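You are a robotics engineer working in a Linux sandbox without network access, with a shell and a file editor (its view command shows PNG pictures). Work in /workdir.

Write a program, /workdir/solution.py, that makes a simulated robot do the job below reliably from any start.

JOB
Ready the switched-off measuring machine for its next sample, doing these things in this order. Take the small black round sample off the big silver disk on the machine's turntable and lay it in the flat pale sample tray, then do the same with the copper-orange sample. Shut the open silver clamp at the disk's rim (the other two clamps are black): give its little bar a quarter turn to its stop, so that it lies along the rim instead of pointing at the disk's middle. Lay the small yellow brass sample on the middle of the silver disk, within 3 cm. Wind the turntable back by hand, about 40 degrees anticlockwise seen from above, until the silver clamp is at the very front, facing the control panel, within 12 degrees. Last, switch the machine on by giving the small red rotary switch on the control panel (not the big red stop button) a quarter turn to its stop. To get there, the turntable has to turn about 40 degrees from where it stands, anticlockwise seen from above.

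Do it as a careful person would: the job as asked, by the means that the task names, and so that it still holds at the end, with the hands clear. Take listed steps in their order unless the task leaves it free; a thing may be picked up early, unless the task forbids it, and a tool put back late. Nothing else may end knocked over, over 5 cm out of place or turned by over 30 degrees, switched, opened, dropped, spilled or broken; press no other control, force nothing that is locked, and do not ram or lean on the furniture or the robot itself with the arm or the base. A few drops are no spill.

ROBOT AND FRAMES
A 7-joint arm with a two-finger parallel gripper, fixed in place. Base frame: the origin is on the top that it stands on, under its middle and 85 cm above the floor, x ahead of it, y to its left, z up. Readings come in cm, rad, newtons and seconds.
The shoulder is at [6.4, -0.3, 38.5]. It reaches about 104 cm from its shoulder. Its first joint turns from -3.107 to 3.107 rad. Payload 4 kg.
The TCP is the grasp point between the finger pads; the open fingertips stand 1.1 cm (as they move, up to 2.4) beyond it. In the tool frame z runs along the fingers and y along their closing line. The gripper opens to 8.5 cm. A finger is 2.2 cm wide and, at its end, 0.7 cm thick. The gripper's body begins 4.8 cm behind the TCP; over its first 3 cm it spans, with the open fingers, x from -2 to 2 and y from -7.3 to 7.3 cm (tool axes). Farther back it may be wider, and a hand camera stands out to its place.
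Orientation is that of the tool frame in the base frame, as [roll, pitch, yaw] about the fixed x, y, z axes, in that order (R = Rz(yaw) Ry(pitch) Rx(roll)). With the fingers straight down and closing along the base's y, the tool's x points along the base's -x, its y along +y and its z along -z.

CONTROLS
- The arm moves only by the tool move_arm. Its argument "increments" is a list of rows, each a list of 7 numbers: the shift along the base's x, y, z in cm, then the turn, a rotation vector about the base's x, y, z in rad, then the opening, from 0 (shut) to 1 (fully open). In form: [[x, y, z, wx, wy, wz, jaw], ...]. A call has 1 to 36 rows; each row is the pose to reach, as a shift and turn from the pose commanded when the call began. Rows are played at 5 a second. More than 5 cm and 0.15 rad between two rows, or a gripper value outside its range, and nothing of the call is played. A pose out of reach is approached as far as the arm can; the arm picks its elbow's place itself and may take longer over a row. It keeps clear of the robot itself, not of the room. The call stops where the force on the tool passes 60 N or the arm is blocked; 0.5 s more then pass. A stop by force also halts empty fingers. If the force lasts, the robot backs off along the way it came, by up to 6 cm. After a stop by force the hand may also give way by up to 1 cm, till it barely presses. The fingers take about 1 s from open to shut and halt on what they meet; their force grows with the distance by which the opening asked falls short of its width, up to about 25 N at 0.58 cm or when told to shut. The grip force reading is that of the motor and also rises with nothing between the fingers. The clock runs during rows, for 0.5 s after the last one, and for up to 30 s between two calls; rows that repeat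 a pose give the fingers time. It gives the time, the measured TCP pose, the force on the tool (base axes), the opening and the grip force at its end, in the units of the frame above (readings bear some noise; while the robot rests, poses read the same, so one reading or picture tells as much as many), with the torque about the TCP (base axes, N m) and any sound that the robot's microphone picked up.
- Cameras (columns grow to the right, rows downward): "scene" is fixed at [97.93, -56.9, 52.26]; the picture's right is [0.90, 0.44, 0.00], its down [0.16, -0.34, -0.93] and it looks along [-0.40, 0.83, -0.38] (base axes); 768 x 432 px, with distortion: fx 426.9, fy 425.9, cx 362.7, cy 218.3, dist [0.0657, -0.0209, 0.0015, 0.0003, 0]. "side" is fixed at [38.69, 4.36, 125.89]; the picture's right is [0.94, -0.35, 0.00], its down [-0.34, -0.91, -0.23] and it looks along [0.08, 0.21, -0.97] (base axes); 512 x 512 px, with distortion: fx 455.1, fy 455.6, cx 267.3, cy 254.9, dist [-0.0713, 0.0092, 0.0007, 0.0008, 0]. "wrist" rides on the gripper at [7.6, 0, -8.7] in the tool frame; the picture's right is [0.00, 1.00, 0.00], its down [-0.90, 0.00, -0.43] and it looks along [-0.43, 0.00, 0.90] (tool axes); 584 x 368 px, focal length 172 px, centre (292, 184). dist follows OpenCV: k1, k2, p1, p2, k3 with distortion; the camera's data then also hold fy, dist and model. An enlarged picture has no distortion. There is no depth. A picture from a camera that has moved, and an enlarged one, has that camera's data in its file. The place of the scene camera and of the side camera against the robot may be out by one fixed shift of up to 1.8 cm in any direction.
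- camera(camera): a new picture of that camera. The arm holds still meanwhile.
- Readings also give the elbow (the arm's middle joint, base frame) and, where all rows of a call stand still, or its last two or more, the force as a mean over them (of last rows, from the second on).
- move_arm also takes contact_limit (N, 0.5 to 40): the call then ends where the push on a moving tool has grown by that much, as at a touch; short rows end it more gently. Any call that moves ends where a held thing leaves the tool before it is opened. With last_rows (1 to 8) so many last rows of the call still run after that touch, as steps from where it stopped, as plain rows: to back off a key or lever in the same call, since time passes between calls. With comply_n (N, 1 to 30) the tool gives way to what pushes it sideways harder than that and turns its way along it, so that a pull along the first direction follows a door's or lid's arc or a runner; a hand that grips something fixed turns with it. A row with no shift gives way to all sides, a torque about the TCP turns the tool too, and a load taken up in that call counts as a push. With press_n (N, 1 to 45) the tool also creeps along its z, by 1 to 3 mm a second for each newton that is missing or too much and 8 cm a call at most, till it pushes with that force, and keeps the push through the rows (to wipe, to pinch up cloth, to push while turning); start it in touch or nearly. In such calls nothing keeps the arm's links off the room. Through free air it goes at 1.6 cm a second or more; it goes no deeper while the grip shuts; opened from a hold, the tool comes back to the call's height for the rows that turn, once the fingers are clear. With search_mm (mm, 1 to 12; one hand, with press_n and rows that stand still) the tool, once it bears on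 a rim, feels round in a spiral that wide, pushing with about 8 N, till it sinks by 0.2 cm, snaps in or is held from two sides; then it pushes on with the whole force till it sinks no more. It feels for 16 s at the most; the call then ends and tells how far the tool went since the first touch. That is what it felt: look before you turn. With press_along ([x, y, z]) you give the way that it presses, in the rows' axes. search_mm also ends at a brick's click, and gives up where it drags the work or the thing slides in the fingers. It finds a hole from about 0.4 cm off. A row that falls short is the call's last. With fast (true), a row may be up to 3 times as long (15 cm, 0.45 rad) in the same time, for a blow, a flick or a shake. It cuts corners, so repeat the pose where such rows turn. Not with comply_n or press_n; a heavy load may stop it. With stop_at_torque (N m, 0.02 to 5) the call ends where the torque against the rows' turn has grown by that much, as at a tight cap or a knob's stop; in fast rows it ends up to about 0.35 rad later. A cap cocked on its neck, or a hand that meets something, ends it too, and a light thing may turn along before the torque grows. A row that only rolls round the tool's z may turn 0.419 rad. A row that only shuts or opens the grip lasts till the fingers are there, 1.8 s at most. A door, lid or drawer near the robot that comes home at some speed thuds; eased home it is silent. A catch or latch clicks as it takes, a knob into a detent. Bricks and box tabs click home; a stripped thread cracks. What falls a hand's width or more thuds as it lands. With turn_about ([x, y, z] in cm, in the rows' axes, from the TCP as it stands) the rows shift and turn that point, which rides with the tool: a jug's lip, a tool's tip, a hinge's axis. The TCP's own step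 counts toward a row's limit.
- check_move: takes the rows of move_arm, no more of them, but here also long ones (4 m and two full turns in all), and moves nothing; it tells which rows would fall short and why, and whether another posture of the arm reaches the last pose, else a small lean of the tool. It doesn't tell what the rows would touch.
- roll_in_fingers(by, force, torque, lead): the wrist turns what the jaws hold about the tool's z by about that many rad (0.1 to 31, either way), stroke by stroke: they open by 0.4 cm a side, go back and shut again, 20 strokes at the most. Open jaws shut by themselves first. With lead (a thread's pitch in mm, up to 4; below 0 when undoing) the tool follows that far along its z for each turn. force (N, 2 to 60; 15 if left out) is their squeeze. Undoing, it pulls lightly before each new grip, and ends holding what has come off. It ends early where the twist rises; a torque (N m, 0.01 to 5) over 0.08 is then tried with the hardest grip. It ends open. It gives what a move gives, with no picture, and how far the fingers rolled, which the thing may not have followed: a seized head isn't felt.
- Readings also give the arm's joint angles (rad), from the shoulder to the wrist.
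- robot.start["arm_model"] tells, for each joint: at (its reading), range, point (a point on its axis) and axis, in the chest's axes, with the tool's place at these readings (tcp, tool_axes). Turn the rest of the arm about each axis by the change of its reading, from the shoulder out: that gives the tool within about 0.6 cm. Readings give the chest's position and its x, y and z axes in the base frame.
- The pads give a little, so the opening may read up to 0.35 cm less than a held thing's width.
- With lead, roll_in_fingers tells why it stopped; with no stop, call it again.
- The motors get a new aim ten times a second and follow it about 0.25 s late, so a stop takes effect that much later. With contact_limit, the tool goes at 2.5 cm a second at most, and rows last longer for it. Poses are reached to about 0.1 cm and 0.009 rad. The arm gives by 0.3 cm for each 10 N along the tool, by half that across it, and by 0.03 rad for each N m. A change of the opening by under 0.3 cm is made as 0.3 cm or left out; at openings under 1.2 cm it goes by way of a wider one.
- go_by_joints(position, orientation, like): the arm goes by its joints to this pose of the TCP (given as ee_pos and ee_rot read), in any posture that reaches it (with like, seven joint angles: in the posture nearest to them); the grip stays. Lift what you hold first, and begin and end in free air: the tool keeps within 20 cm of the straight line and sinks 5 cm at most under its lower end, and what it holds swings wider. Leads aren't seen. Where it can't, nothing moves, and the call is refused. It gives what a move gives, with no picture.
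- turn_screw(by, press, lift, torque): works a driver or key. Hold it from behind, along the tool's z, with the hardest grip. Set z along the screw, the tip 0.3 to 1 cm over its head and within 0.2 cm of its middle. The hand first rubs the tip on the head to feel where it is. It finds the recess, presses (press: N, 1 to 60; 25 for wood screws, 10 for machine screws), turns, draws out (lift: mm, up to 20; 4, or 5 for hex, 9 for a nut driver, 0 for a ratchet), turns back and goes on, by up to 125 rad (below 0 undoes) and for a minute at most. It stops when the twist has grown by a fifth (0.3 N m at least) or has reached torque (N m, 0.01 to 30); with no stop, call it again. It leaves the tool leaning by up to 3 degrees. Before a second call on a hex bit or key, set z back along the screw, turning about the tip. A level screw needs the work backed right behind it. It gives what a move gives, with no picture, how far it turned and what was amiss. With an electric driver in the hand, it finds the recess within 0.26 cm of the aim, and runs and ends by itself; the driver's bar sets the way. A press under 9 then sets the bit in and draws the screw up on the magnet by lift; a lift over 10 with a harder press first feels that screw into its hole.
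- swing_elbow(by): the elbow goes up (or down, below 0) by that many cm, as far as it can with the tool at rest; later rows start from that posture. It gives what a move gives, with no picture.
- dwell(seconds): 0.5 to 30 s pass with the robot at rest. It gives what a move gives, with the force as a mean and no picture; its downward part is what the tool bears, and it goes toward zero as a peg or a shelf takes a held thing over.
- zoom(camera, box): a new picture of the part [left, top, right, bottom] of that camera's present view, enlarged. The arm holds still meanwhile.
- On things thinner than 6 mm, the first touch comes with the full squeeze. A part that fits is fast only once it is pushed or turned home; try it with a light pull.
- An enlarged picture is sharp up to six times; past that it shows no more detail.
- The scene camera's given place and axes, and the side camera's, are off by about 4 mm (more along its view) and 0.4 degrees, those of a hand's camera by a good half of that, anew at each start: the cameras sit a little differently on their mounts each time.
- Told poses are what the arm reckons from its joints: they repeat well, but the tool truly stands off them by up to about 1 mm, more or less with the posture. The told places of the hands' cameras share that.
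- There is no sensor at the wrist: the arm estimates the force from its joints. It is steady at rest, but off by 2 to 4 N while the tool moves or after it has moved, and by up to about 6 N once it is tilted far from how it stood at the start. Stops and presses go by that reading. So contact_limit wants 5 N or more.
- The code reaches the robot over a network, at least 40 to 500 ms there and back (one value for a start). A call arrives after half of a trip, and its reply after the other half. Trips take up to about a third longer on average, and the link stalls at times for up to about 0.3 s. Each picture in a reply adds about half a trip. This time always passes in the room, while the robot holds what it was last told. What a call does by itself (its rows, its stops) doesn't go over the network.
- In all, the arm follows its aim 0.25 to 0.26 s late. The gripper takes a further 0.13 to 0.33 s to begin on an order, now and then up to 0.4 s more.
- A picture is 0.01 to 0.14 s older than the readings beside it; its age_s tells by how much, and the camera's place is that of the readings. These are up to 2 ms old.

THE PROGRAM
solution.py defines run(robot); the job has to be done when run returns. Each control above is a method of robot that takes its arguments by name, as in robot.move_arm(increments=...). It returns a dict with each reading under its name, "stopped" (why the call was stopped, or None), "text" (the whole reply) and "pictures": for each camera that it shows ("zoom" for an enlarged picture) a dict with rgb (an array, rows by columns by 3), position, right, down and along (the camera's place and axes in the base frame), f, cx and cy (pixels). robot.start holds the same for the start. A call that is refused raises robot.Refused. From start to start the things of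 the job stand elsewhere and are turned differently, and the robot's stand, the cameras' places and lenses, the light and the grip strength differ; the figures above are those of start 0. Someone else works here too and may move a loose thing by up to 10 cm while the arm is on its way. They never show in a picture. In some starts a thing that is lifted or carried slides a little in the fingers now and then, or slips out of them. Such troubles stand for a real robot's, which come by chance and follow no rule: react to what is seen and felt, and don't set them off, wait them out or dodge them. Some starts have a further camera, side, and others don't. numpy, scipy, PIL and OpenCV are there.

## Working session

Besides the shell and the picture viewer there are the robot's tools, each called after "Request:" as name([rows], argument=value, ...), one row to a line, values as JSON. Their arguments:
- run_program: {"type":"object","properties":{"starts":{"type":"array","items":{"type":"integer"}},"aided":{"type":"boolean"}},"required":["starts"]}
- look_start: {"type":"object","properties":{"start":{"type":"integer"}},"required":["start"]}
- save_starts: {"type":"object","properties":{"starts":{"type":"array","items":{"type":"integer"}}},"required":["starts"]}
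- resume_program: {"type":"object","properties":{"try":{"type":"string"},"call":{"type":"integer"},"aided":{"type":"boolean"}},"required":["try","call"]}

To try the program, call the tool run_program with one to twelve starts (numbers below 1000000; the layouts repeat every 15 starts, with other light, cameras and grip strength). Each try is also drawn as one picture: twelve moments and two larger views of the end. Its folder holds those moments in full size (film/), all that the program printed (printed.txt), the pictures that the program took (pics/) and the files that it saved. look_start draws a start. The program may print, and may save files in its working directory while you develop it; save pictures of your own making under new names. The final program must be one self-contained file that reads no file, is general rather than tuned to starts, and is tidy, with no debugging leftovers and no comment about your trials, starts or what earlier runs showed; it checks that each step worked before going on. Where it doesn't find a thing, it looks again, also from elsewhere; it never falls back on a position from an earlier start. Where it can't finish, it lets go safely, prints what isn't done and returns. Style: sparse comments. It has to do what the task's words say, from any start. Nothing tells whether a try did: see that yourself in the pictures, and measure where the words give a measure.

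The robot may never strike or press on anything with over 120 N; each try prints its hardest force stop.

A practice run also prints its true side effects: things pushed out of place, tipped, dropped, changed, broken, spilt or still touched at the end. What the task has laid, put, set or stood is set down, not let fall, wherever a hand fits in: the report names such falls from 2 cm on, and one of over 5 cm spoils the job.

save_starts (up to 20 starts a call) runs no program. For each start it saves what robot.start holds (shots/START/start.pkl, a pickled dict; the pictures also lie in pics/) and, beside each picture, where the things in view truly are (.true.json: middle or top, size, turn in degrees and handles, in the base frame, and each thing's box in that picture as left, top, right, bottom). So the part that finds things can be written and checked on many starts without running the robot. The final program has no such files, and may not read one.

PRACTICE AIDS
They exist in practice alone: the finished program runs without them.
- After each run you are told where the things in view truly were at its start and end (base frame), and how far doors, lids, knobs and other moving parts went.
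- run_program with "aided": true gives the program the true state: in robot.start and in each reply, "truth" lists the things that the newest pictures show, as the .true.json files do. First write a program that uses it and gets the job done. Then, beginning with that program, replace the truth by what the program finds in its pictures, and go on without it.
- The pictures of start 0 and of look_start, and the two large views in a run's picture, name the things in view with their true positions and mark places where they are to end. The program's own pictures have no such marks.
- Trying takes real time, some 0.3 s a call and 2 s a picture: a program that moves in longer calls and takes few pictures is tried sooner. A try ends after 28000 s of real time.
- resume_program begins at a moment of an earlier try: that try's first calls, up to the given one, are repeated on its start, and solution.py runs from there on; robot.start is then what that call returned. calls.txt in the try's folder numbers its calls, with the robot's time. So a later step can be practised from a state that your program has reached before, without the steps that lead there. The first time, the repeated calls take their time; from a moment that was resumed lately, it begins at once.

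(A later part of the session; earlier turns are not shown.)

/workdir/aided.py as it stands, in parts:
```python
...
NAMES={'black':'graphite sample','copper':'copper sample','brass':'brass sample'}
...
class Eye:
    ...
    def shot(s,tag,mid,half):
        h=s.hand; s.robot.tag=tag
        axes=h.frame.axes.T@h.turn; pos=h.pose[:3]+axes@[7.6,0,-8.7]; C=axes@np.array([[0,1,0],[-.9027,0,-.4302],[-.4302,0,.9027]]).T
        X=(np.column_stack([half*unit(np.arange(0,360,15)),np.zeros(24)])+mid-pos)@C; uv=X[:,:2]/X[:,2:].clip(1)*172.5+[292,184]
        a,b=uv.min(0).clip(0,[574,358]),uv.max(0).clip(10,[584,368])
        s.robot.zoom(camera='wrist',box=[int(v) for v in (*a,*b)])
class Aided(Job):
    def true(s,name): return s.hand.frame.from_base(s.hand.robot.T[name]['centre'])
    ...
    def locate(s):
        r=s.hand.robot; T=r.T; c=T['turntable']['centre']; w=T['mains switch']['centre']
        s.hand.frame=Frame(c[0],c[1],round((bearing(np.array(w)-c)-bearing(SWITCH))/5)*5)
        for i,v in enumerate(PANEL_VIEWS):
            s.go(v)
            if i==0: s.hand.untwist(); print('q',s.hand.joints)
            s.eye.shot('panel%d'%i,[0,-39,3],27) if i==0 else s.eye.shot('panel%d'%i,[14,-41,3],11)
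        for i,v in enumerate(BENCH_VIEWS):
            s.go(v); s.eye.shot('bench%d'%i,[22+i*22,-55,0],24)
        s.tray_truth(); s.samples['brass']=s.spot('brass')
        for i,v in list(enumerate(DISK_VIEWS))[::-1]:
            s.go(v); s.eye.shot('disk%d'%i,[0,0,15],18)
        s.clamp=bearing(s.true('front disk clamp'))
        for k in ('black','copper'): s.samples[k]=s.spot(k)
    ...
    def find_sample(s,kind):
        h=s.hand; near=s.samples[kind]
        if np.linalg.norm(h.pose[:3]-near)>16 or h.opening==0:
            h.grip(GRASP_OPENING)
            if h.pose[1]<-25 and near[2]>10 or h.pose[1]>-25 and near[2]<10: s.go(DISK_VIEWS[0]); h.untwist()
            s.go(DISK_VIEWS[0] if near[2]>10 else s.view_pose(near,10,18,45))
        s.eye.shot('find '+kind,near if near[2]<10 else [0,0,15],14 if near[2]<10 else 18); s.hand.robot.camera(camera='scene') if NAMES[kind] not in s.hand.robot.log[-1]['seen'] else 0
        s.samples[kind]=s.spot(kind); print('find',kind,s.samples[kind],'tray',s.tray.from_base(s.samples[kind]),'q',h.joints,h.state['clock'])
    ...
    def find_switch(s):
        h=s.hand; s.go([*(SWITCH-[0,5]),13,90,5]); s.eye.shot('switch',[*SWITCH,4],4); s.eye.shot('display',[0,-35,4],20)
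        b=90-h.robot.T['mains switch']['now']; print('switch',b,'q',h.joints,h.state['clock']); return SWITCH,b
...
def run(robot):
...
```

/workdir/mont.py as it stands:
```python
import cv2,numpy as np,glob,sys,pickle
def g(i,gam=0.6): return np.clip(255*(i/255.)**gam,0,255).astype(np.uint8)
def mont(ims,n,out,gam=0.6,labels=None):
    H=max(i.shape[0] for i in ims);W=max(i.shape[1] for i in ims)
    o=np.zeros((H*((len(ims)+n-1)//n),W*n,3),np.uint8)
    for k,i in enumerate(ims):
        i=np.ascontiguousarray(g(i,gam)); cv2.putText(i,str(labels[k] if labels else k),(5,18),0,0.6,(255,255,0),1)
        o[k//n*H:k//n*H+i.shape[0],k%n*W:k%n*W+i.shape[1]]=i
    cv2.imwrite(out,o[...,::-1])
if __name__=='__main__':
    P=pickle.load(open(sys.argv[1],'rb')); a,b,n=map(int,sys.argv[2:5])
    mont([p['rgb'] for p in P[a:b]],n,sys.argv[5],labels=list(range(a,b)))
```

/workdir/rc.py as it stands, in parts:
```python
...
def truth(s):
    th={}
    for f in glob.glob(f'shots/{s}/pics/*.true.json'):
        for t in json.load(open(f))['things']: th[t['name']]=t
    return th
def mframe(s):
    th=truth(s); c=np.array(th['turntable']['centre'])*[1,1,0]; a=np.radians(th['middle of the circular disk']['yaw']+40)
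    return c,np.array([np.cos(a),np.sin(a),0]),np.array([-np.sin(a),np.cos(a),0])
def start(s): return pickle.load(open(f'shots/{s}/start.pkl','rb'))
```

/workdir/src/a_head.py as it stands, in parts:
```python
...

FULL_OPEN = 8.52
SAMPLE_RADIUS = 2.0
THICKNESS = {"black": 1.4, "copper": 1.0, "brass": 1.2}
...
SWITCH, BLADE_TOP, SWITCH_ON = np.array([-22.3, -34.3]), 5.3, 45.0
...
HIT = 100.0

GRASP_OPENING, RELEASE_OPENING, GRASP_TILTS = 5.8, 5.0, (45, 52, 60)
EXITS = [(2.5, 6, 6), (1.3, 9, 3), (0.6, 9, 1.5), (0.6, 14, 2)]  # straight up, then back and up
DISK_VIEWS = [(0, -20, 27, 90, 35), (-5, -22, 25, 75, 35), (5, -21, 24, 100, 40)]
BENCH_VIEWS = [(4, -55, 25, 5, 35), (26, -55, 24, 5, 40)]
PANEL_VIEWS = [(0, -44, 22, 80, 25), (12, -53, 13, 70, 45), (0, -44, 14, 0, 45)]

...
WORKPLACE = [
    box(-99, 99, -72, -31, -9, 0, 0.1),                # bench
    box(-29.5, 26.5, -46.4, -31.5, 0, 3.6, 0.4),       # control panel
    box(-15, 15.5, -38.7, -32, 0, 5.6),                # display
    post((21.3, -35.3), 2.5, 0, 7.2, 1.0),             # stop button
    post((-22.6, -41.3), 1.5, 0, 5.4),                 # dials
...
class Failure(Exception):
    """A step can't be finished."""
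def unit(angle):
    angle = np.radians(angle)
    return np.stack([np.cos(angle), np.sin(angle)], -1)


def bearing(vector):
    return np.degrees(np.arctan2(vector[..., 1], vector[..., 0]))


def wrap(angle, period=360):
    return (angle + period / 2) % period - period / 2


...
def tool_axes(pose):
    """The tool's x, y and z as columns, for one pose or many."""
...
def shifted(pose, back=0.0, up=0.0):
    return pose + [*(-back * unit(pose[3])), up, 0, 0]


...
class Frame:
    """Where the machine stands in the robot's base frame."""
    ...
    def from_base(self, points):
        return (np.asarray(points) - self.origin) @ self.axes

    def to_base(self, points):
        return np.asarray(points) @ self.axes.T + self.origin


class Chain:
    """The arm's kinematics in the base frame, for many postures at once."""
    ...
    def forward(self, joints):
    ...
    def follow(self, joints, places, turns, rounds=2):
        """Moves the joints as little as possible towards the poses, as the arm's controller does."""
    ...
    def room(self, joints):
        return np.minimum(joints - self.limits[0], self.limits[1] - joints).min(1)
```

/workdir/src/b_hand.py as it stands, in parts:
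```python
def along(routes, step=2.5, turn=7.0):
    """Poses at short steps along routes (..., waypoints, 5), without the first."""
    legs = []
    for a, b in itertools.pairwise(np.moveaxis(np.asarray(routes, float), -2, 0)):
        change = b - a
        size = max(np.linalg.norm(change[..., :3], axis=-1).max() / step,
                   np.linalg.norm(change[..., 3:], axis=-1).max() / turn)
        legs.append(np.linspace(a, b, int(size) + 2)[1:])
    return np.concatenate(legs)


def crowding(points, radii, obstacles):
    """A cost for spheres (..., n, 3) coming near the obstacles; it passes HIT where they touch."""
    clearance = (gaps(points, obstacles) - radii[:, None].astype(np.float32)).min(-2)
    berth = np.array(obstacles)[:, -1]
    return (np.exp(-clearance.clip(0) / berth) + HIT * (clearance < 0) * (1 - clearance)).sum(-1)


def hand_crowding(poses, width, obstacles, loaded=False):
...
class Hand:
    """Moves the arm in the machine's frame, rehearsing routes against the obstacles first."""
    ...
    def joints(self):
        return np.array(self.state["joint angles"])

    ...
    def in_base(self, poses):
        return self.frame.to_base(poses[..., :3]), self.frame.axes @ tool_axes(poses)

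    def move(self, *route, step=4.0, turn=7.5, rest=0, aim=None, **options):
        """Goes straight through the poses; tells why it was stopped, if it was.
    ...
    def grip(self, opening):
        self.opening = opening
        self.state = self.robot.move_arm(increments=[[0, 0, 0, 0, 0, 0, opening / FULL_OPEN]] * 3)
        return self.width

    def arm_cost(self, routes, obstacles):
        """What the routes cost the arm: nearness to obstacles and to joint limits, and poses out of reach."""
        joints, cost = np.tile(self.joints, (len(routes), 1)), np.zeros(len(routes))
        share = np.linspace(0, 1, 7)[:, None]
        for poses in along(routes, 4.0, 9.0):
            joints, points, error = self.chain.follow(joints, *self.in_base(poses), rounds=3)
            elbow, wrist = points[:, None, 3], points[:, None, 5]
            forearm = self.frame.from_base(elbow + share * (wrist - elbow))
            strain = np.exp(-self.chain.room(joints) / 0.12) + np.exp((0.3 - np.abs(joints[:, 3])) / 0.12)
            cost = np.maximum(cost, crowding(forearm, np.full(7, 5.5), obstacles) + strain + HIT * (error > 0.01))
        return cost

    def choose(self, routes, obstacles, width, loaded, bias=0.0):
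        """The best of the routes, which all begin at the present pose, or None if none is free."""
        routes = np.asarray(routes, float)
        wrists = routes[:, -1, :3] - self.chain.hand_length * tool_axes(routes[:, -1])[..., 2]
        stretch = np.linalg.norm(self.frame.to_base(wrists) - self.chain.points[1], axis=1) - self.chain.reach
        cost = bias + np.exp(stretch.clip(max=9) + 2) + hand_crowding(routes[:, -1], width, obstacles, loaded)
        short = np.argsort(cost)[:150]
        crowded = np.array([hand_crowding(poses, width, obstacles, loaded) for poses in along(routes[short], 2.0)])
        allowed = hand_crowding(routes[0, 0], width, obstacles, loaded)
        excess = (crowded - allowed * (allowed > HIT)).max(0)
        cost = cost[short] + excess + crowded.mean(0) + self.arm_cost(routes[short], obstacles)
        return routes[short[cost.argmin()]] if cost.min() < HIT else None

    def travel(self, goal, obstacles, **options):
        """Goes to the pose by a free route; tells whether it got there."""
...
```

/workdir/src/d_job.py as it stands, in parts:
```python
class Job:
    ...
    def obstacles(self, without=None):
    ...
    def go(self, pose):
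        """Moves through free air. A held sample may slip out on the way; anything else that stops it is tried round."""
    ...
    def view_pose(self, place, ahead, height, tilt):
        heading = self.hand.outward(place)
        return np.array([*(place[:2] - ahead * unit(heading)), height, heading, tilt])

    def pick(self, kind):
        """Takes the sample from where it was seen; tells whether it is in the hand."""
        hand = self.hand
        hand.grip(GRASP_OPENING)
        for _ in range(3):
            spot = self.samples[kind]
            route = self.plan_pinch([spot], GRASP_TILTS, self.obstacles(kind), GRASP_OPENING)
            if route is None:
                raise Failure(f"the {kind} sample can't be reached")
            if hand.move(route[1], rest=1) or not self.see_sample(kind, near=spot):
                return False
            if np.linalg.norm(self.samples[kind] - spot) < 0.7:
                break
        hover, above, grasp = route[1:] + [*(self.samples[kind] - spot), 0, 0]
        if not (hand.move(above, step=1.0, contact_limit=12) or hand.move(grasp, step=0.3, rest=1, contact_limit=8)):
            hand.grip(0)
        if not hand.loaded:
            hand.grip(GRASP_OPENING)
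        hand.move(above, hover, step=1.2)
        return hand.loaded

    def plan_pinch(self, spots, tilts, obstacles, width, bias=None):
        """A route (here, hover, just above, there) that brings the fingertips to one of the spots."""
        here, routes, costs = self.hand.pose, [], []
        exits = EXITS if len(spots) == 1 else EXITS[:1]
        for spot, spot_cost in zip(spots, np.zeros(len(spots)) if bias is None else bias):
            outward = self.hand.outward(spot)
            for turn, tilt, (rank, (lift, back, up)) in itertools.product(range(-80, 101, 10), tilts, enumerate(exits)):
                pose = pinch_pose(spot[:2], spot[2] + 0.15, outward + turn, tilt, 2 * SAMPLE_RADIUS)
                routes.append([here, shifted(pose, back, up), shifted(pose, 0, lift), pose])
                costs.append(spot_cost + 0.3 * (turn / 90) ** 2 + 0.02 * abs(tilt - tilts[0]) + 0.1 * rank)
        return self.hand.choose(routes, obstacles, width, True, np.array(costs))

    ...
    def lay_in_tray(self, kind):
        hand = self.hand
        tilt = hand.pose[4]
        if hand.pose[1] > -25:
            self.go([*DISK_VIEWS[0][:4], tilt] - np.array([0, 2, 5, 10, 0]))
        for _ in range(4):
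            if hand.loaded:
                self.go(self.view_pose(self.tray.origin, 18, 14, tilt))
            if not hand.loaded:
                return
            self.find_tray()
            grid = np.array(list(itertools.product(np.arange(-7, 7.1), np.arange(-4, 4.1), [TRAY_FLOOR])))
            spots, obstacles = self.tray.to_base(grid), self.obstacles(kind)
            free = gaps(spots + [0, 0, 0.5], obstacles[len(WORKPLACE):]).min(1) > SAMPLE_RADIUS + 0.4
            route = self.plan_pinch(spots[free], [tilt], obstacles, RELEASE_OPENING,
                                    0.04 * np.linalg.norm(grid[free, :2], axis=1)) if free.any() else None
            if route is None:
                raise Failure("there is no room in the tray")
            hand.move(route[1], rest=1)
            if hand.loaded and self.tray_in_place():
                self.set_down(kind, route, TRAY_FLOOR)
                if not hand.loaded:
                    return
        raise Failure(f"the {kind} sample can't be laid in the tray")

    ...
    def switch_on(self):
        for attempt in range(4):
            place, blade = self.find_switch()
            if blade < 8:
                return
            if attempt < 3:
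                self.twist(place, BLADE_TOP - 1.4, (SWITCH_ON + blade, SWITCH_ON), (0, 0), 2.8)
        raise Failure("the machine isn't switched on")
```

Request:
run_program(starts=[0], aided=true)

```text
start 0: the program ran to its end; ended at 11 s after 7 calls; force stops 0; side effects: none; picture: runs/012_start0/film.png
truly, at the start (base frame, cm): graphite sample middle [41.8, 60.0, 15.5], turned 0.0 degrees; sample tray middle [77.8, 8.1, 0.5], turned 94.0 degrees; copper sample middle [37.3, 48.7, 15.3], turned 80.0 degrees; front disk clamp middle [30.9, 48.1, 15.2], turned to 90.0 degrees (shut 0.0, open 90.0); brass sample middle [93.5, 0.8, 0.6], turned -24.0 degrees; middle of the circular disk top [41.8, 60.0, 14.8], turned -40.0 degrees; turntable middle [41.8, 60.0, 11.2], turned to -40.0 degrees (shut 0.0, open 360.0); mains switch middle [19.5, 25.7, 4.0], turned to 0.0 degrees (shut 0.0, open 90.0); black trigger lead middle [25.5, 63.0, 59.9]; arm head middle [22.0, 65.3, 44.2], slid to 0.0 (shut 0.0, open 7.2); grey probe lead middle [24.9, 64.1, 63.9]; black sensor lead middle [50.0, 58.0, 38.5]; grey shutter lead middle [24.8, 65.4, 63.2]; black filter lead middle [50.6, 59.2, 39.1]; second belt pulley middle [19.4, 49.8, 11.3], turned to 358.1 degrees (shut 0.0, open 360.0); blue air hose middle [-1.4, 49.7, 19.7]
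truly, at the end (base frame, cm): graphite sample middle [41.8, 60.0, 15.5], turned 0.0 degrees; sample tray middle [77.8, 8.1, 0.5], turned 94.0 degrees; copper sample middle [37.3, 48.7, 15.3], turned 80.0 degrees; front disk clamp middle [30.9, 48.1, 15.2], turned to 90.0 degrees (shut 0.0, open 90.0); brass sample middle [93.5, 0.8, 0.6], turned -24.0 degrees; middle of the circular disk top [41.8, 60.0, 14.8], turned -40.0 degrees; turntable middle [41.8, 60.0, 11.2], turned to -40.0 degrees (shut 0.0, open 360.0); mains switch middle [19.5, 25.7, 4.0], turned to 0.0 degrees (shut 0.0, open 90.0); zero key middle [53.5, 16.8, 3.5], slid to -0.0 (shut 0.0, open 0.2); home key middle [48.5, 16.8, 3.5], slid to -0.0 (shut 0.0, open 0.2); measure key middle [58.5, 16.8, 3.5], slid to -0.0 (shut 0.0, open 0.2); jog right key middle [42.2, 17.2, 3.5], slid to -0.0 (shut 0.0, open 0.2); jog down key middle [38.6, 15.4, 3.5], slid to -0.0 (shut 0.0, open 0.2); scan key middle [63.5, 16.8, 3.5], slid to -0.0 (shut 0.0, open 0.2); jog up key middle [38.6, 19.3, 3.5], slid to -0.0 (shut 0.0, open 0.2); jog left key middle [35.0, 17.2, 3.5], slid to -0.0 (shut 0.0, open 0.2)
truly, parts that move: front disk clamp turns from 0 (shut) to 90 (open) degrees: 90 at the start, 90 to 90 on the way, 90 at the end; turntable turns from 0 (shut) to 360 (open) degrees: -40 at the start, -40 to -40 on the way, -40 at the end; mains switch turns from 0 (shut) to 90 (open) degrees: 0 at the start, 0 to 0 on the way, 0 at the end; arm head slides from 0 (shut) to 72 (open) mm: 0 at the start, 0 to 0 on the way, 0 at the end; second belt pulley turns from 0 (shut) to 360 (open) degrees: 358.1 at the start, 358.1 to 358.1 on the way, 358.1 at the end; jog right key slides from 0 (shut) to 2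 (open) mm: -0 at the start, -0 to -0 on the way, -0 at the end; jog down key slides from 0 (shut) to 2 (open) mm: -0 at the start, -0 to -0 on the way, -0 at the end; jog up key slides from 0 (shut) to 2 (open) mm: -0 at the start, -0 to -0 on the way, -0 at the end
q [ 0.32  0.43  0.3   2.18 -0.95  0.69  2.13]
Traceback (most recent call last):
  File "solution.py", line 621, in run
    j.locate()
    ~~~~~~~~^^
  File "solution.py", line 583, in locate
    s.go(v)
    ~~~~^^^
  File "solution.py", line 369, in go
    raise Failure("the way is blocked")
<run_path>.Failure: the way is blocked
```

```bash
cd /workdir && cat > fake.py <<'E'
"""Kinematic stand-in for testing the planning offline."""
import sys,pickle,copy,json,glob,os
src=open('src/a_head.py').read()+open('src/b_hand.py').read()+open('src/d_job.py').read()+open('aided.py').read()
exec(src)
class Fake:
    class Refused(Exception): pass
    def __init__(s,n,rand=None):
        s.start=pickle.load(open(f'shots/{n}/start.pkl','rb')); s.T={}
        for f in glob.glob(f'shots/{n}/pics/*.true.json'):
            for t in json.load(open(f))['things']: s.T[t['name']]=t
        c=s.T['turntable']['centre']; s.fr=Frame(c[0],c[1],round(s.T['middle of the circular disk']['yaw']+40))
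        s.T.setdefault('mains switch',dict(name='mains switch',centre=s.fr.to_base([*SWITCH,4]),now=0))
        s.T.setdefault('front disk clamp',dict(name='front disk clamp',centre=s.fr.to_base([-10.9,-11.9,15]),now=90))
        t=s.T['sample tray']; tf=Frame(*t['centre'][:2],t['yaw'])
        for nm,p in (('alumina sample',(-3.1,-3.1,.9)),('steel sample',(-6.2,3,.8))): s.T.setdefault(nm,dict(name=nm,centre=tf.to_base(p)))
        s.start['truth']=copy.deepcopy(list(s.T.values())); s.ch=Chain(s.start); s.q=np.array(s.start['joint angles'])[None]; s.w=8.52; s.held=None; s.t=0; s.minroom=9
    def out(s,pic=False):
        tcp,tool,_,_=s.ch.forward(s.q)
        o={'ee_pos':tcp[0].tolist(),'ee_rot':Rotation.from_matrix(tool[0]).as_euler('xyz').tolist(),'joint angles':s.q[0].tolist(),'grip_width':s.w,'stopped':None,'text':'','clock':round(s.t,1),'truth':copy.deepcopy(list(s.T.values()))}
        if pic: o['pictures']={'zoom':{'rgb':np.zeros((2,2,3),np.uint8)}}
        return o
    def move_arm(s,increments,**k):
        tcp,tool,_,_=s.ch.forward(s.q); s.t+=.7+.2*len(increments)
        for r in increments:
            s.q,_,e=s.ch.follow(s.q,tcp+r[:3],Rotation.from_rotvec(r[3:6]).as_matrix()@tool,rounds=4); s.minroom=min(s.minroom,s.ch.room(s.q)[0])
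            if e[0]>.01: print('   SHORT',e,s.q)
        tcp,tool,_,_=s.ch.forward(s.q); tip=tcp[0]+tool[0]@[-1.1,0,2.24]; w=r[6]*8.52
        if w>0: s.held=None
        elif not s.held:
            for nm in NAMES.values():
                if np.linalg.norm(s.T[nm]['centre']-tip)<1.5: s.held=nm; s.off=s.T[nm]['centre']-tip
            for nm,v in (('mains switch',90),('front disk clamp',0)):
                if np.linalg.norm(s.T[nm]['centre']-tip)<2: s.T[nm]['now']=v; w=1
        if s.held:
            w=3.9; p=tip+s.off
            if k.get('contact_limit')==6: p[2]+=.5; s.T[s.held]['centre']=p.round(1); s.held,s.keep=None,1
            elif len(increments)==3 or 1: s.pos=p
        m=s.fr.from_base(tip)
        if w>8 and m[2]<13.6 and 17<np.linalg.norm(m[:2])<22: s.T['front disk clamp']['centre']=s.fr.to_base([*(16.15*unit(bearing(m)-9)),15])
        s.w=w; return s.out()
    def go_by_joints(s,position,orientation,like):
        q=np.array(like)[None]; q,_,e=s.ch.follow(q,np.array([position]),Rotation.from_euler('xyz',orientation).as_matrix()[None],rounds=20)
        print('   untwist',s.q[0],'->',q[0],e); s.q=q; return s.out()
    def zoom(s,**k): return s.out(True)
    camera=zoom
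if __name__=='__main__':
    os.makedirs('tmp',exist_ok=True)
    for n in map(int,sys.argv[1:]):
        print('=====',n); f=Fake(n); os.chdir('tmp'); run(f); os.chdir('..'); print('room',f.minroom)
E
cat > t12.py <<'E'
from fake import *
f=Fake(0); h=Hand(f); h.frame=f.fr
print(h.travel(np.array(PANEL_VIEWS[0],float),WORKPLACE),h.joints,h.pose)
for v in PANEL_VIEWS[1:]:
    v=np.array(v,float); print(hand_crowding(v,8.5,WORKPLACE), h.arm_cost(np.array([[h.pose,v]]),WORKPLACE))
    q=h.joints[None]
    for p in along([h.pose,v]): q,pts,e=h.chain.follow(q,*h.in_base(p[None]))
    print(q,e,h.frame.from_base(pts[0,[3,5]]))
E
python3 t12.py
```

```text
True [ 0.32  0.43  0.31  2.18 -0.96  0.69  2.15] [ -0.05 -44.05  22.01  80.07  25.01]
1.3833454346850718e-06 [0.08]
[[-0.21  0.9   0.18  1.94 -1.37  0.95  2.75]] [0.] [[ -3.61 -67.27  64.6 ]
 [  4.49 -73.56  34.88]]
0.0008899525868900533 [101.]
[[ 1.29  0.92  0.52  2.53 -3.05  0.98  2.4 ]] [0.5] [[-25.82 -27.73  63.59]
 [-20.72 -40.59  35.36]]
```

```bash
cd /workdir && sed -i 's/^BENCH_VIEWS = .*/BENCH_VIEWS = [(8, -55, 25, 5, 20), (28, -55, 24, 5, 35)]/; s/(0, -44, 14, 0, 45)\]/(9, -45, 14, 0, 15)]/' src/a_head.py && (time python3 fake.py 0 13 ) 2>&1 | grep -v moved | cut -c1-200
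```

```text
===== 0
q [ 0.32  0.43  0.31  2.18 -0.96  0.69  2.15]
find black [ 0.   0.  14.8] tray [54.28 32.29 14.8 ] q [ 0.37  0.53 -0.26  1.87 -0.78  0.55  1.64] 26.2
  plan (array([-0.02, -1.09, 17.2 , 89.18, 52.  ]), array([-0.09, -6.  ,  6.  ,  0.  ,  0.  ])) 0.2s
  plan (array([ 33.85, -50.92,   2.65,  -2.73,  52.  ]), array([-5.99,  0.29,  6.  ,  0.  ,  0.  ])) 0.2s
find black [ 34.9 -51.    0.2] tray [0.97 1.03 0.2 ] q [-0.49  1.76 -1.36  1.93 -0.4  -1.45  1.5 ] 55.3
   untwist [-0.16  1.42 -1.83  1.85 -1.69 -1.17  2.97] -> [ 0.02  0.66 -0.8   1.85 -0.08  0.41  1.02] [0.]
find copper [ -4.5 -11.3  14.8] tray [43.33 37.57 14.8 ] q [ 0.02  0.66 -0.8   1.85 -0.08  0.41  1.02] 62.8
  plan (array([ -5.14, -11.79,  17.31,  37.27,  45.  ]), array([-4.77, -3.63,  6.  ,  0.  ,  0.  ])) 0.2s
  plan (array([ 37.95, -47.11,   2.76,  30.13,  45.  ]), array([-5.19, -3.01,  6.  ,  0.  ,  0.  ])) 0.1s
find copper [ 38.6 -46.7   0.3] tray [ 5.01 -2.96  0.3 ] q [-0.31  1.13 -0.47  1.65  0.4  -0.22  0.34] 93.5
clamp -132.48863673283694 90.0 q [ 1.5   0.51  0.42  1.99 -0.26  0.36 -0.1 ] 98.0
clamp -132.48863673283694 0 q [ 1.48  0.51  0.4   1.99 -0.22  0.36 -0.14] 119.8
   untwist [ 0.06  0.64 -0.73  1.86 -0.2   0.42  1.13] -> [ 0.02  0.66 -0.8   1.85 -0.08  0.41  1.02] [0.]
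find brass [ 51.7 -59.2   0. ] tray [ -8.38 -15.15   0.  ] q [-0.02  0.95 -0.05  1.44 -0.6  -0.05  0.62] 128.1
  plan (array([ 50.89, -59.21,   2.51,   0.52,  45.  ]), array([-6.  , -0.05,  6.  ,  0.  ,  0.  ])) 0.1s
  plan (array([-0.01, -0.81, 17.31, 89.18, 45.  ]), array([-0.09, -6.  ,  6.  ,  0.  ,  0.  ])) 0.1s
find brass [ 0.   0.  14.8] tray [54.28 32.29 14.8 ] q [ 0.24  0.9  -0.8   1.73  0.02  0.14  0.9 ] 155.9
clamp -132.48863673283694 0 q [ 1.55  0.52  0.5   1.99 -0.37  0.37 -0.  ] 158.6
clamp -93.26147900768521 0 q [ 0.43  0.63 -0.36  1.76 -0.1   0.56  0.95] 189.0
Traceback (most recent call last):
  File "<string>", line 625, in run
  File "<string>", line 539, in switch_on
  File "<string>", line 614, in find_switch
  File "<string>", line 369, in go
Failure: the way is blocked
room 0.0820153778727799
===== 13
   untwist [ 0.63 -0.8   1.92  2.17  0.62  0.58  0.78] -> [-2.14  0.54 -0.66  2.13 -0.23  0.51  1.6 ] [0.]
q [-2.14  0.54 -0.66  2.13 -0.23  0.51  1.6 ]
find black [ 0.   0.  14.8] tray [ 20.6 -70.3  14.8] q [-1.13  0.48  0.04  1.94 -0.98  0.71  1.92] 27.4
  plan (array([-0.06, -0.8 , 17.31, 85.73, 45.  ]), array([-0.45, -5.98,  6.  ,  0.  ,  0.  ])) 0.1s
  plan (array([ 48.68, -53.1 ,   2.76,  10.69,  45.  ]), array([-5.9 , -1.11,  6.  ,  0.  ,  0.  ])) 0.2s
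find black [ 49.5 -53.    0.2] tray [3.   0.05 0.2 ] q [-1.72  1.17 -0.15  1.3  -2.25  0.13  2.55] 56.9
find copper [-1.9  8.  14.8] tray [ 18.38 -78.22  14.8 ] q [-1.36  0.5  -0.28  1.93 -0.79  0.6   1.77] 64.0
  plan (array([ -1.64,   6.63,  17.02, 100.63,  60.  ]), array([ 1.66, -8.85,  1.5 ,  0.  ,  0.  ])) 0.2s
  plan (array([ 45.63, -57.08,   2.47,  18.19,  60.  ]), array([-5.7 , -1.87,  6.  ,  0.  ,  0.  ])) 0.1s
find copper [ 46.9 -56.6   0.3] tray [7.02 1.94 0.3 ] q [-2.43  1.84 -1.46  1.45 -0.7  -0.48  2.43] 93.1
   untwist [-1.3   1.26 -1.71  2.11 -1.56 -1.53  1.55] -> [-0.34  0.41  0.17  2.14  0.08  0.26 -0.33] [0.]
clamp -132.48863673283694 90.0 q [-0.34  0.41  0.17  2.14  0.08  0.26 -0.33] 98.0
clamp -132.48863673283694 0 q [-0.36  0.41  0.15  2.14  0.12  0.26 -0.37] 119.8
   untwist [-1.83  0.74 -1.04  1.91  0.24  0.45  0.84] -> [-1.74  0.66 -0.87  1.92 -0.1   0.44  1.15] [0.]
Traceback (most recent call last):
  File "<string>", line 624, in run
  File "<string>", line 470, in transfer
  File "<string>", line 606, in find_sample
  File "<string>", line 369, in go
Failure: the way is blocked
room 0.20197301363262055

real	0m5.703s
user	0m5.581s
sys	0m0.316s
```

```bash
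cd /workdir && python3 - <<'E'
s=open('src/b_hand.py').read()
a=s.index("    def choose("); 
s=s[:a]+'''    def wrist(self, poses):
        return poses[..., :3] - self.chain.hand_length * tool_axes(poses)[..., 2]

    def choose(self, routes, obstacles, width, loaded, bias):
        """The best of the routes, which all begin at the present pose, or None if none is free."""
        routes = np.asarray(routes, float)
        span = np.linalg.norm(self.frame.to_base(self.wrist(routes[:, -1])) - self.chain.points[1], axis=1)
        strain = np.maximum(span - self.chain.reach + 2, (FOLDED_SPAN - span) / 2 + 1)
        cost = bias + np.exp(strain.clip(max=9)) + hand_crowding(routes[:, -1], width, obstacles, loaded)
        short = np.argsort(cost)[:150]
        crowded = np.array([hand_crowding(poses, width, obstacles, loaded) for poses in along(routes[short], 2.0)])
        at_first = hand_crowding(routes[0, 0], width, obstacles, loaded)
        crowded = np.maximum(crowded - at_first * (at_first > HIT), 0)
        cost = cost[short] + crowded.max(0) + crowded.mean(0) + self.arm_cost(routes[short], obstacles)
        return routes[short[cost.argmin()]] if cost.min() < HIT else None

    def travel(self, goals, obstacles):
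        """Goes by a free route to one of the poses, the first for choice; tells whether it got there."""
        here, routes, costs = self.pose, [], []
        for rank, goal in enumerate(np.reshape(goals, (-1, 5)).astype(float)):
            for back, up, away, above in itertools.product((0, 6, 14), (0, 4, 10), (0, 8), (0, 8)):
                routes.append([here, shifted(here, back, up), shifted(goal, away, above), goal])
                costs.append(0.1 * rank + 0.01 * (back + up + away + above))
        route = self.choose(routes, obstacles, self.width, self.loaded, np.array(costs))
        return route is not None and not self.move(*route[1:], rest=1)

    def untwist(self):
        """Brings the elbow up and the wrist straight again, with the tool where it is."""
        pose = self.pose
        outward = self.outward(self.wrist(pose))
        joints = np.radians([[wrap(outward + self.frame.place[2]), 35, 0, 100, 0, 45 - pose[4], pose[3] - outward]])
        for _ in range(20):
            joints[:, 2] /= 2
            if abs(joints[0, 4]) > 1.9:
                joints[:, 4:] = wrap(joints[:, 4:] * [1, -1, 1] + [np.pi, 0, np.pi], 2 * np.pi)
            joints, _, error = self.chain.follow(joints, *self.in_base(pose[None]))
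        change = np.abs(joints[0] - self.joints)
        if error[0] < 0.01 and (change[2] > 0.5 or change.max() > 1.5):
            try:
                self.state = self.robot.go_by_joints(position=self.state["ee_pos"], orientation=self.state["ee_rot"],
                                                     like=joints[0].tolist())
            except self.robot.Refused:
                self.state = self.robot.swing_elbow(by=20)
'''
s=s.replace('''        change = b - a
        size = max(np.linalg.norm(change[..., :3], axis=-1).max() / step,
                   np.linalg.norm(change[..., 3:], axis=-1).max() / turn)
        legs.append(np.linspace(a, b, int(size) + 2)[1:])
    return np.concatenate(legs)''','''        change = b - a
        size = max(np.linalg.norm(change[..., :3], axis=-1).max() / step,
                   np.linalg.norm(change[..., 3:], axis=-1).max() / turn)
        if size > 0 or not legs:
            legs.append(np.linspace(a, b, int(size) + 2)[1:])
    return np.concatenate(legs)''')
s=s.replace('''            cost = np.maximum(cost, crowding(forearm, np.full(7, 5.5), obstacles) + strain + HIT * (error > 0.01))''','''            strain += np.exp((30 - elbow[:, 0, 2]) / 10) + HIT * (error > 0.01)
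            cost = np.maximum(cost, crowding(forearm, np.full(7, 5.5), obstacles) + strain)''')
open('src/b_hand.py','w').write(s)
s=open('src/a_head.py').read()
s=s.replace("FULL_OPEN = 8.52\n","FULL_OPEN, FOLDED_SPAN = 8.52, 24.5\nCAMERA_MOUNT = np.array([7.6, 0, -8.7])\n")
open('src/a_head.py','w').write(s)
s=open('src/d_job.py').read()
a=s.index("    def go("); b=s.index("    def pick(")
s=s[:a]+'''    def go(self, goals):
        """Moves through free air to one of the poses, unless a held sample slips out on the way."""
        for _ in range(3):
            loaded = self.hand.loaded
            if self.hand.travel(goals, self.obstacles()) or loaded != self.hand.loaded:
                return
            self.hand.move(shifted(self.hand.pose, 2, 1), contact_limit=15)
        raise Failure("the way is blocked")

    def go_and_face(self, place, distance):
        """Brings the hand camera to where it sees the place past the fingers."""
        goals = []
        for tilt, turn in itertools.product((30, 20, 40, 10, 0), (0, 25, -25)):
            pose = np.array([*place, self.hand.outward(place) + turn, tilt], float)
            pose[:3] -= tool_axes(pose) @ (CAMERA_MOUNT + distance * np.array([-0.14, 0, 0.99]))
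            goals.append(pose)
        self.go(goals)
        self.hand.untwist()

    def go_before_disk(self):
        self.go(DISK_VIEWS[0])
        self.hand.untwist()

'''+s[b:]
s=s.replace('''        if hand.pose[1] > -25:
            self.go([*DISK_VIEWS[0][:4], tilt] - np.array([0, 2, 5, 10, 0]))
        for _ in range(4):
            if hand.loaded:
                self.go(self.view_pose(self.tray.origin, 18, 14, tilt))
''','''        if hand.pose[1] > -25:
            self.go(GATE)
        for _ in range(4):
            if hand.loaded:
                self.go_and_face(self.tray.origin, 29)
''')
s=s.replace('''        self.go([*DISK_VIEWS[0][:4], tilt] - np.array([0, 2, 5, 10, 0]))
        for _ in range(3):''','''        self.go(GATE)
        hand.untwist()
        for _ in range(3):''')
s=s.replace('''    def go_before_disk(self):
        self.go(DISK_VIEWS[0])
        self.hand.untwist()

''','')
open('src/d_job.py','w').write(s)
s=open('src/a_head.py').read()
s=s.replace("DISK_VIEWS = ","GATE = (0, -22, 22, 70, 35)\nDISK_VIEWS = ")
open('src/a_head.py','w').write(s)
s=open('aided.py').read()
a=s.index("            if h.pose[1]<-25 and near[2]>10"); b=s.index("        s.eye.shot('find '")
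s=s[:a]+'''            if near[2]>10: s.go(DISK_VIEWS[0]); h.untwist()
            else:
                if h.pose[1]>-20: s.go(GATE)
                s.go_and_face(near,26)
'''+s[b:]
s=s.replace("s.go([*(SWITCH-[0,5]),13,90,5]);","h.grip(5); s.go([*SWITCH,13,100,0]); h.untwist();")
open('aided.py','w').write(s)
E
sed -i "s/print('   untwist',s.q\[0\],'->',q\[0\],e)/print('   untwist',s.q[0],'->',q[0])/" fake.py
(time python3 fake.py 0 13 ) 2>&1 | grep -v "moved\|plan" | cut -c1-200
```

```text
===== 0
q [ 0.32  0.43  0.31  2.18 -0.96  0.69  2.15]
find black [ 0.   0.  14.8] tray [54.28 32.29 14.8 ] q [ 0.44  0.52 -0.16  1.87 -0.86  0.58  1.7 ] 23.8
   untwist [-0.36  0.89 -0.73  1.87 -1.43 -0.49  1.67] -> [ 0.11  0.73 -0.    1.89  0.   -0.01  0.  ]
find black [ 34.9 -50.    0.3] tray [1.97 0.96 0.3 ] q [ 0.37  1.01  0.18  1.89 -0.23 -0.5  -0.12] 52.3
   untwist [-0.16  0.9  -1.24  1.85  0.8   0.54  0.25] -> [ 0.54  0.51 -0.01  1.87 -0.95  0.63  1.77]
find copper [ -4.5 -11.3  14.8] tray [43.33 37.57 14.8 ] q [ 0.54  0.51 -0.01  1.87 -0.95  0.63  1.77] 57.3
   untwist [ 0.12  0.73  0.02  1.89 -2.18  0.02  2.17] -> [ 0.11  0.73 -0.    1.89  0.   -0.01  0.  ]
find copper [ 38.6 -46.7   0.3] tray [ 5.01 -2.96  0.3 ] q [-0.06  1.05 -0.21  1.73  0.24 -0.38  0.13] 86.8
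clamp -132.48863673283694 90.0 q [ 1.49  0.51  0.41  1.99 -0.23  0.36 -0.12] 91.1
clamp -132.48863673283694 0 q [ 1.47  0.5   0.38  1.99 -0.2   0.35 -0.16] 112.7
find brass [ 51.7 -59.2   0. ] tray [ -8.38 -15.15   0.  ] q [ 0.07  1.03  0.13  1.25 -0.29  0.35  0.22] 119.8
find brass [ 0.   0.  14.8] tray [54.28 32.29 14.8 ] q [ 0.22  0.92 -0.84  1.73  0.22  0.14  0.72] 147.4
clamp -132.48863673283694 0 q [ 1.47  0.5   0.39  1.99 -0.21  0.36 -0.15] 149.9
clamp -93.26147900776373 0 q [ 0.34  0.66 -0.5   1.75  0.07  0.56  0.8 ] 179.9
switch 90.0 q [ 0.99  0.55 -0.13  2.36  0.28  0.24  0.38] 183.7
switch 0 q [ 0.99  0.55 -0.12  2.36  0.26  0.24  0.39] 205.2
DONE
room 0.14950173407978884
===== 13
   untwist [ 0.63 -0.8   1.92  2.17  0.62  0.58  0.78] -> [-1.66  0.44 -0.01  2.14 -0.75  0.66  2.11]
q [-1.66  0.44 -0.01  2.14 -0.75  0.66  2.11]
Traceback (most recent call last):
  File "<string>", line 642, in run
  File "<string>", line 609, in locate
  File "<string>", line 381, in go
Failure: the way is blocked
room 0.24253190877311415

real	0m4.786s
user	0m4.645s
sys	0m0.288s
```

```bash
cd /workdir && python3 - <<'E'
s=open('src/b_hand.py').read()
a=s.index("    def untwist("); 
s=s[:a]+'''    def swing_to(self, pose):
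        """Goes to the pose by the joints, ending with the elbow up; tells whether that was possible."""
        joints = self.upright(np.asarray(pose, float))
        place, turn = self.in_base(np.asarray(pose, float))
        try:
            self.state = self.robot.go_by_joints(position=place.tolist(), like=joints.tolist(),
                                                 orientation=Rotation.from_matrix(turn).as_euler("xyz").tolist())
        except self.robot.Refused:
            return False
        return not self.state["stopped"]

    def upright(self, pose):
        """The joint angles for the pose with the elbow up and the forearm least twisted."""
        outward = self.outward(self.wrist(pose))
        joints = np.radians([[wrap(outward + self.frame.place[2]), 35, 0, 100, 0, 45 - pose[4], pose[3] - outward]])
        for _ in range(20):
            joints[:, 2] /= 2
            if abs(joints[0, 4]) > 1.9:
                joints[:, 4:] = wrap(joints[:, 4:] * [1, -1, 1] + [np.pi, 0, np.pi], 2 * np.pi)
            joints = self.chain.follow(joints, *self.in_base(pose[None]))[0]
        return joints[0]

    def untwist(self, slack=0.5):
        """Undoes the drift of the elbow and the wrist that straight moves leave."""
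        drift = np.abs(self.upright(self.pose) - self.joints)
        if (drift[2] > slack or drift.max() > 3 * slack) and not self.swing_to(self.pose):
            self.state = self.robot.swing_elbow(by=20)
'''
open('src/b_hand.py','w').write(s)
s=open('src/d_job.py').read()
s=s.replace('''            self.hand.move(shifted(self.hand.pose, 2, 1), contact_limit=15)
''','''            if self.hand.state["stopped"]:
                self.hand.move(shifted(self.hand.pose, 2, 1), contact_limit=15)
            elif self.hand.pose[1] < -18 and self.hand.pose[2] > 10:
                self.hand.untwist(slack=0.1)
''')
open('src/d_job.py','w').write(s)
s=open('aided.py').read()
s=s.replace('''            s.go(v)
            if i==0: s.hand.untwist(); print('q',s.hand.joints)
''','''            if i==0: print(s.hand.swing_to(v)); print('q',s.hand.joints)
            else: s.go(v)
''')
open('aided.py','w').write(s)
E
(time python3 fake.py 13 ) 2>&1 | grep -v "moved\|plan" | cut -c1-200;  python3 fake.py 1 2 3 4 5 6 7 8 9 10 11 12 14 | grep -a "=====\|DONE\|Fail\|SHORT\|room\|line" | tr '\n' ' ' | sed 's/=====/\n/g'
```

```text
===== 13
   untwist [ 0.35  0.23  0.74  1.36 -0.16  1.61 -2.77] -> [-1.66  0.44 -0.01  2.14 -0.75  0.66  2.1 ]
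True
q [-1.66  0.44 -0.01  2.14 -0.75  0.66  2.1 ]
   untwist [-1.84  0.68 -0.33  1.72 -2.5  -0.19  2.71] -> [-1.69  0.65 -0.09  1.73 -0.18  0.16  0.32]
   untwist [-1.81  0.72 -1.01  1.92  0.17  0.45  0.9 ] -> [-1.16  0.48 -0.01  1.94 -0.95  0.7   1.9 ]
find black [ 0.   0.  14.8] tray [ 20.6 -70.3  14.8] q [-1.16  0.48 -0.01  1.94 -0.95  0.7   1.9 ] 19.7
   untwist [-1.24  1.07  0.65  1.24 -1.04  0.59  0.69] -> [-1.54  1.    0.    1.22 -0.    0.4   0.  ]
find black [ 49.5 -53.    0.3] tray [3.   0.05 0.3 ] q [-1.56  1.15 -0.    1.33 -0.   -0.13  0.01] 49.0
   untwist [-1.89  0.85 -1.2   1.91  0.58  0.51  0.54] -> [-1.16  0.48 -0.01  1.94 -0.95  0.7   1.9 ]
find copper [-1.9  8.  14.8] tray [ 18.38 -78.22  14.8 ] q [-1.16  0.48 -0.01  1.94 -0.95  0.7   1.9 ] 54.4
   untwist [-1.24  1.06  0.64  1.24 -1.02  0.58  0.68] -> [-1.54  1.    0.    1.22 -0.    0.4   0.  ]
find copper [ 46.9 -56.6   0.3] tray [7.02 1.94 0.3 ] q [-2.19  1.37 -0.66  1.46  0.57 -0.36  0.42] 83.9
   untwist [-0.01  0.45  0.61  2.15 -0.61  0.31  0.34] -> [-0.44  0.41  0.03  2.14  0.3   0.27 -0.54]
clamp -132.48863673283694 90.0 q [-0.44  0.41  0.03  2.14  0.3   0.27 -0.54] 88.6
clamp -132.48863673283694 0 q [-0.45  0.41  0.02  2.14  0.31  0.27 -0.56] 110.4
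find brass [  7.4 -57.    0. ] tray [ 41.76 -16.86   0.  ] q [-1.78  0.51 -0.19  2.25  0.4   0.24 -0.39] 117.5
find brass [ 0.   0.  14.8] tray [ 20.6 -70.3  14.8] q [-1.54  0.94 -0.98  1.88  1.11  0.14 -0.11] 145.9
clamp -132.48863673283694 0 q [-0.6   0.42 -0.16  2.13  0.57  0.3  -0.81] 148.4
   untwist [-1.67  0.84 -1.07  1.83  0.74  0.69  0.32] -> [-1.03  0.55 -0.01  1.86 -0.52  0.61  1.44]
clamp -93.26147899743361 0 q [-1.03  0.55 -0.01  1.86 -0.52  0.61  1.44] 178.4
switch 90.0 q [-0.56  0.51  0.1   2.51 -0.4   0.13  1.22] 182.2
switch 0 q [-0.56  0.51  0.11  2.51 -0.42  0.13  1.24] 203.9
DONE
room 0.003917677456213742

real	0m4.281s
user	0m4.188s
sys	0m0.283s

 1 DONE room 0.145962867918906 
 2 DONE room 0.10412491220457021 
 3 DONE room 0.14585544842454734 
 4 DONE room 0.1465060447011206 
 5   File "<string>", line 656, in run   File "<string>", line 506, in transfer   File "<string>", line 472, in lay_in_tray Failure: there is no room in the tray room 0.28557414319776697 
 6 DONE room 0.08630425968330391 
 7 DONE room 0.014105966000446557 
 8 DONE room 0.1491314817614895 
 9 DONE room 0.08604424098379804 
 10 DONE room 0.08578244288086978 
 11 DONE room 0.08596702448453897 
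 12 DONE room 0.04133119245157246 
 14 DONE room 0.06502769633002359 
```

```bash
cd /workdir && sed -i 's/BLADE_TOP - 1.4, (SWITCH_ON + blade, SWITCH_ON), (0, 0), 2.8/BLADE_TOP - 1.2, (SWITCH_ON + blade, SWITCH_ON), (-6, -6), 2.8/' src/d_job.py && sed -i 's/s.go(\[\*SWITCH,13,100,0\])/s.go([*SWITCH,12,100,-6])/' aided.py && python3 fake.py 5 | grep -v moved | cut -c1-200; python3 - <<'E'
from rc import *
np.set_printoptions(precision=1,suppress=True)
for s in range(15):
    th=truth(s); c,U,V=mframe(s); t=th['sample tray']; m=lambda p:np.array([(np.array(p)-c)@U,(np.array(p)-c)@V])
    sh=m([6.4,-.3,0]); a=np.radians(t['yaw']); 
    print(s,'shoulder',sh,'tray',m(t['centre']),'yaw',round(t['yaw']-np.degrees(np.arctan2(U[1],U[0]))),'dist %.0f'%np.linalg.norm(m(t['centre'])-sh),'brass',m(th['brass sample']['centre']),'copper',m(th['copper sample']['centre']), [n for n in th if 'alumina' in n or 'steel' in n])
E
```

```text
===== 5
   untwist [ 1.41  0.12 -0.02  1.58  0.    1.44  1.71] -> [ 0.08  0.42 -0.01  2.17 -0.82  0.59  2.01]
True
q [ 0.08  0.42 -0.01  2.17 -0.82  0.59  2.01]
find black [ 0.   0.  14.8] tray [-37.31  66.88  14.8 ] q [ 0.44  0.52 -0.15  1.87 -0.86  0.58  1.7 ] 20.3
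  plan (array([-0.01, -0.81, 17.31, 89.18, 45.  ]), array([-0.09, -6.  ,  6.  ,  0.  ,  0.  ])) 0.2s
   untwist [ 0.36  1.09  0.66  1.17 -1.    0.62  0.63] -> [ 0.06  1.02  0.    1.15 -0.    0.44  0.  ]
  plan (array([ 55.14, -52.55,   2.76,   4.68,  45.  ]), array([-5.98, -0.49,  6.  ,  0.  ,  0.  ])) 0.2s
find black [ 55.9 -52.5   0.3] tray [1.95 1.   0.3 ] q [ 0.08  1.25 -0.    1.05 -0.    0.05  0.01] 49.8
   untwist [-0.1   0.78 -1.05  1.85  0.44  0.44  0.56] -> [ 0.54  0.51 -0.01  1.87 -0.95  0.63  1.77]
find copper [  1.4 -11.2  14.8] tray [-39.05  55.72  14.8 ] q [ 0.54  0.51 -0.01  1.87 -0.95  0.63  1.77] 55.4
  plan (array([  1.44, -12.01,  17.31,  92.68,  45.  ]), array([ 0.28, -5.99,  6.  ,  0.  ,  0.  ])) 0.2s
   untwist [ 0.37  1.1   0.68  1.17 -1.02  0.63  0.64] -> [ 0.06  1.02  0.    1.15 -0.    0.44  0.  ]
  plan None 0.2s
Traceback (most recent call last):
  File "<string>", line 656, in run
  File "<string>", line 506, in transfer
  File "<string>", line 472, in lay_in_tray
Failure: there is no room in the tray
room 0.28557414319776697
0 shoulder [-35.4 -60.3] tray [ 36.  -51.9] yaw 94 dist 72 brass [ 51.7 -59.2] copper [ -4.5 -11.3] []
1 shoulder [-35.4 -60.3] tray [ 44.3 -54.2] yaw -117 dist 80 brass [ 23.7 -70.1] copper [-9.1  5.1] []
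2 shoulder [-35.4 -60.3] tray [ 39.9 -50. ] yaw -102 dist 76 brass [ 10.5 -63.8] copper [-1.2 11.3] []
3 shoulder [-35.4 -60.3] tray [ 38.6 -39.7] yaw -113 dist 77 brass [ 25.5 -64. ] copper [-5.2  8.2] []
4 shoulder [-35.4 -60.3] tray [ 49.6 -51.9] yaw -145 dist 85 brass [ 20.4 -58.4] copper [11.6 -3.9] []
5 shoulder [-35.4 -60.3] tray [ 54.3 -54. ] yaw 16 dist 90 brass [ 17.  -57.4] copper [  1.4 -11.2] []
6 shoulder [-30.4 -60.3] tray [ 52.5 -56.8] yaw 123 dist 83 brass [ 15.9 -59.4] copper [ -3.5 -11.1] []
7 shoulder [-30.4 -60.3] tray [ 27.8 -60. ] yaw 105 dist 58 brass [ 44.3 -59.2] copper [-2.1  9.9] []
8 shoulder [-35.4 -60.3] tray [ 45. -52.] yaw -83 dist 81 brass [ 26.4 -63.9] copper [-6.5 -5.4] []
9 shoulder [-30.4 -60.3] tray [ 50.6 -52.3] yaw -113 dist 81 brass [ 42.4 -69.5] copper [ 1.3 -5.8] []
10 shoulder [-30.4 -60.3] tray [ 39.7 -40.3] yaw 90 dist 73 brass [ 27.7 -64.2] copper [-6.6 -6.4] []
11 shoulder [-30.4 -60.3] tray [ 39.1 -50.3] yaw 97 dist 70 brass [ 18.3 -49.3] copper [-11.2  -2.4] []
12 shoulder [-30.4 -60.3] tray [ 48.6 -61. ] yaw 96 dist 79 brass [ 11.  -67.9] copper [-7.9  5.6] []
13 shoulder [-36.5 -53.6] tray [ 52.1 -51.5] yaw 209 dist 89 brass [  7.4 -57. ] copper [-1.9  8. ] []
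14 shoulder [-37.1 -55.7] tray [ 40.2 -39.2] yaw 0 dist 79 brass [ 42.7 -66.8] copper [-9.1  0.1] []
```

```bash
cd /workdir && sed -i 's/GRASP_TILTS = 5.8, 5.0, (45, 52, 60)/GRASP_TILTS = 5.8, 5.0, (50, 42, 60)/' src/a_head.py && python3 - <<'E'
s=open('src/d_job.py').read()
s=s.replace("route = self.plan_pinch(spots[free], [tilt], obstacles, RELEASE_OPENING,","route = self.plan_pinch(spots[free], (tilt, min(tilt + 10, 62)), obstacles, RELEASE_OPENING,")
s=s.replace("0.02 * abs(tilt - tilts[0])","0.03 * abs(tilt - tilts[0])")
open('src/d_job.py','w').write(s)
E
python3 fake.py 5 13 7 | grep -a "=====\|DONE\|Fail\|SHORT\|room\|plan" | cut -c1-150; cat src/a_head.py src/b_hand.py src/d_job.py aided.py > solution.py
```

```text
===== 5
  plan (array([-0.01, -1.01, 17.23, 89.18, 50.  ]), array([-0.09, -6.  ,  6.  ,  0.  ,  0.  ])) 0.3s
  plan (array([ 54.94, -52.57,   2.68,   4.68,  50.  ]), array([-5.98, -0.49,  6.  ,  0.  ,  0.  ])) 0.4s
  plan (array([  1.45, -12.21,  17.23,  92.68,  50.  ]), array([ 0.28, -5.99,  6.  ,  0.  ,  0.  ])) 0.2s
  plan (array([ 58.96, -53.4 ,   2.47,   3.98,  60.  ]), array([-5.99, -0.42,  6.  ,  0.  ,  0.  ])) 0.1s
  plan (array([ 16.26, -58.09,   2.43,  42.82,  50.  ]), array([-4.4 , -4.08,  6.  ,  0.  ,  0.  ])) 0.2s
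  plan (array([-0.01, -1.01, 17.23, 89.18, 50.  ]), array([-0.09, -6.  ,  6.  ,  0.  ,  0.  ])) 0.1s
DONE
room 0.18768999872182013
===== 13
  plan (array([-0.08, -1.01, 17.23, 85.73, 50.  ]), array([-0.45, -5.98,  6.  ,  0.  ,  0.  ])) 0.1s
  plan (array([ 48.95, -53.83,   2.68,   0.11,  50.  ]), array([-6.  , -0.01,  6.  ,  0.  ,  0.  ])) 0.3s
  plan (array([ -1.64,   6.63,  17.02, 100.63,  60.  ]), array([ 1.66, -8.85,  1.5 ,  0.  ,  0.  ])) 0.2s
  plan (array([ 43.71, -53.63,   2.47,  20.6 ,  60.  ]), array([-5.62, -2.11,  6.  ,  0.  ,  0.  ])) 0.1s
  plan (array([  6.99, -57.92,   2.43,  66.12,  50.  ]), array([-2.43, -5.49,  6.  ,  0.  ,  0.  ])) 0.2s
  plan (array([-0.08, -1.01, 17.23, 85.73, 50.  ]), array([-0.45, -5.98,  6.  ,  0.  ,  0.  ])) 0.1s
DONE
room 0.023694196510468224
===== 7
  plan (array([ 0.05, -1.01, 17.23, 92.83, 50.  ]), array([ 0.3 , -5.99,  6.  ,  0.  ,  0.  ])) 0.2s
  plan (array([ 26.81, -56.29,   2.68,  24.03,  50.  ]), array([-5.48, -2.44,  6.  ,  0.  ,  0.  ])) 0.4s
  plan (array([-1.91,  8.52, 17.02, 97.68, 60.  ]), array([ 1.2 , -8.92,  1.5 ,  0.  ,  0.  ])) 0.2s
  plan (array([ 23.34, -60.29,   2.47,  20.2 ,  60.  ]), array([-5.63, -2.07,  6.  ,  0.  ,  0.  ])) 0.2s
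Failure: the way is blocked
room 0.14166416133537174
```

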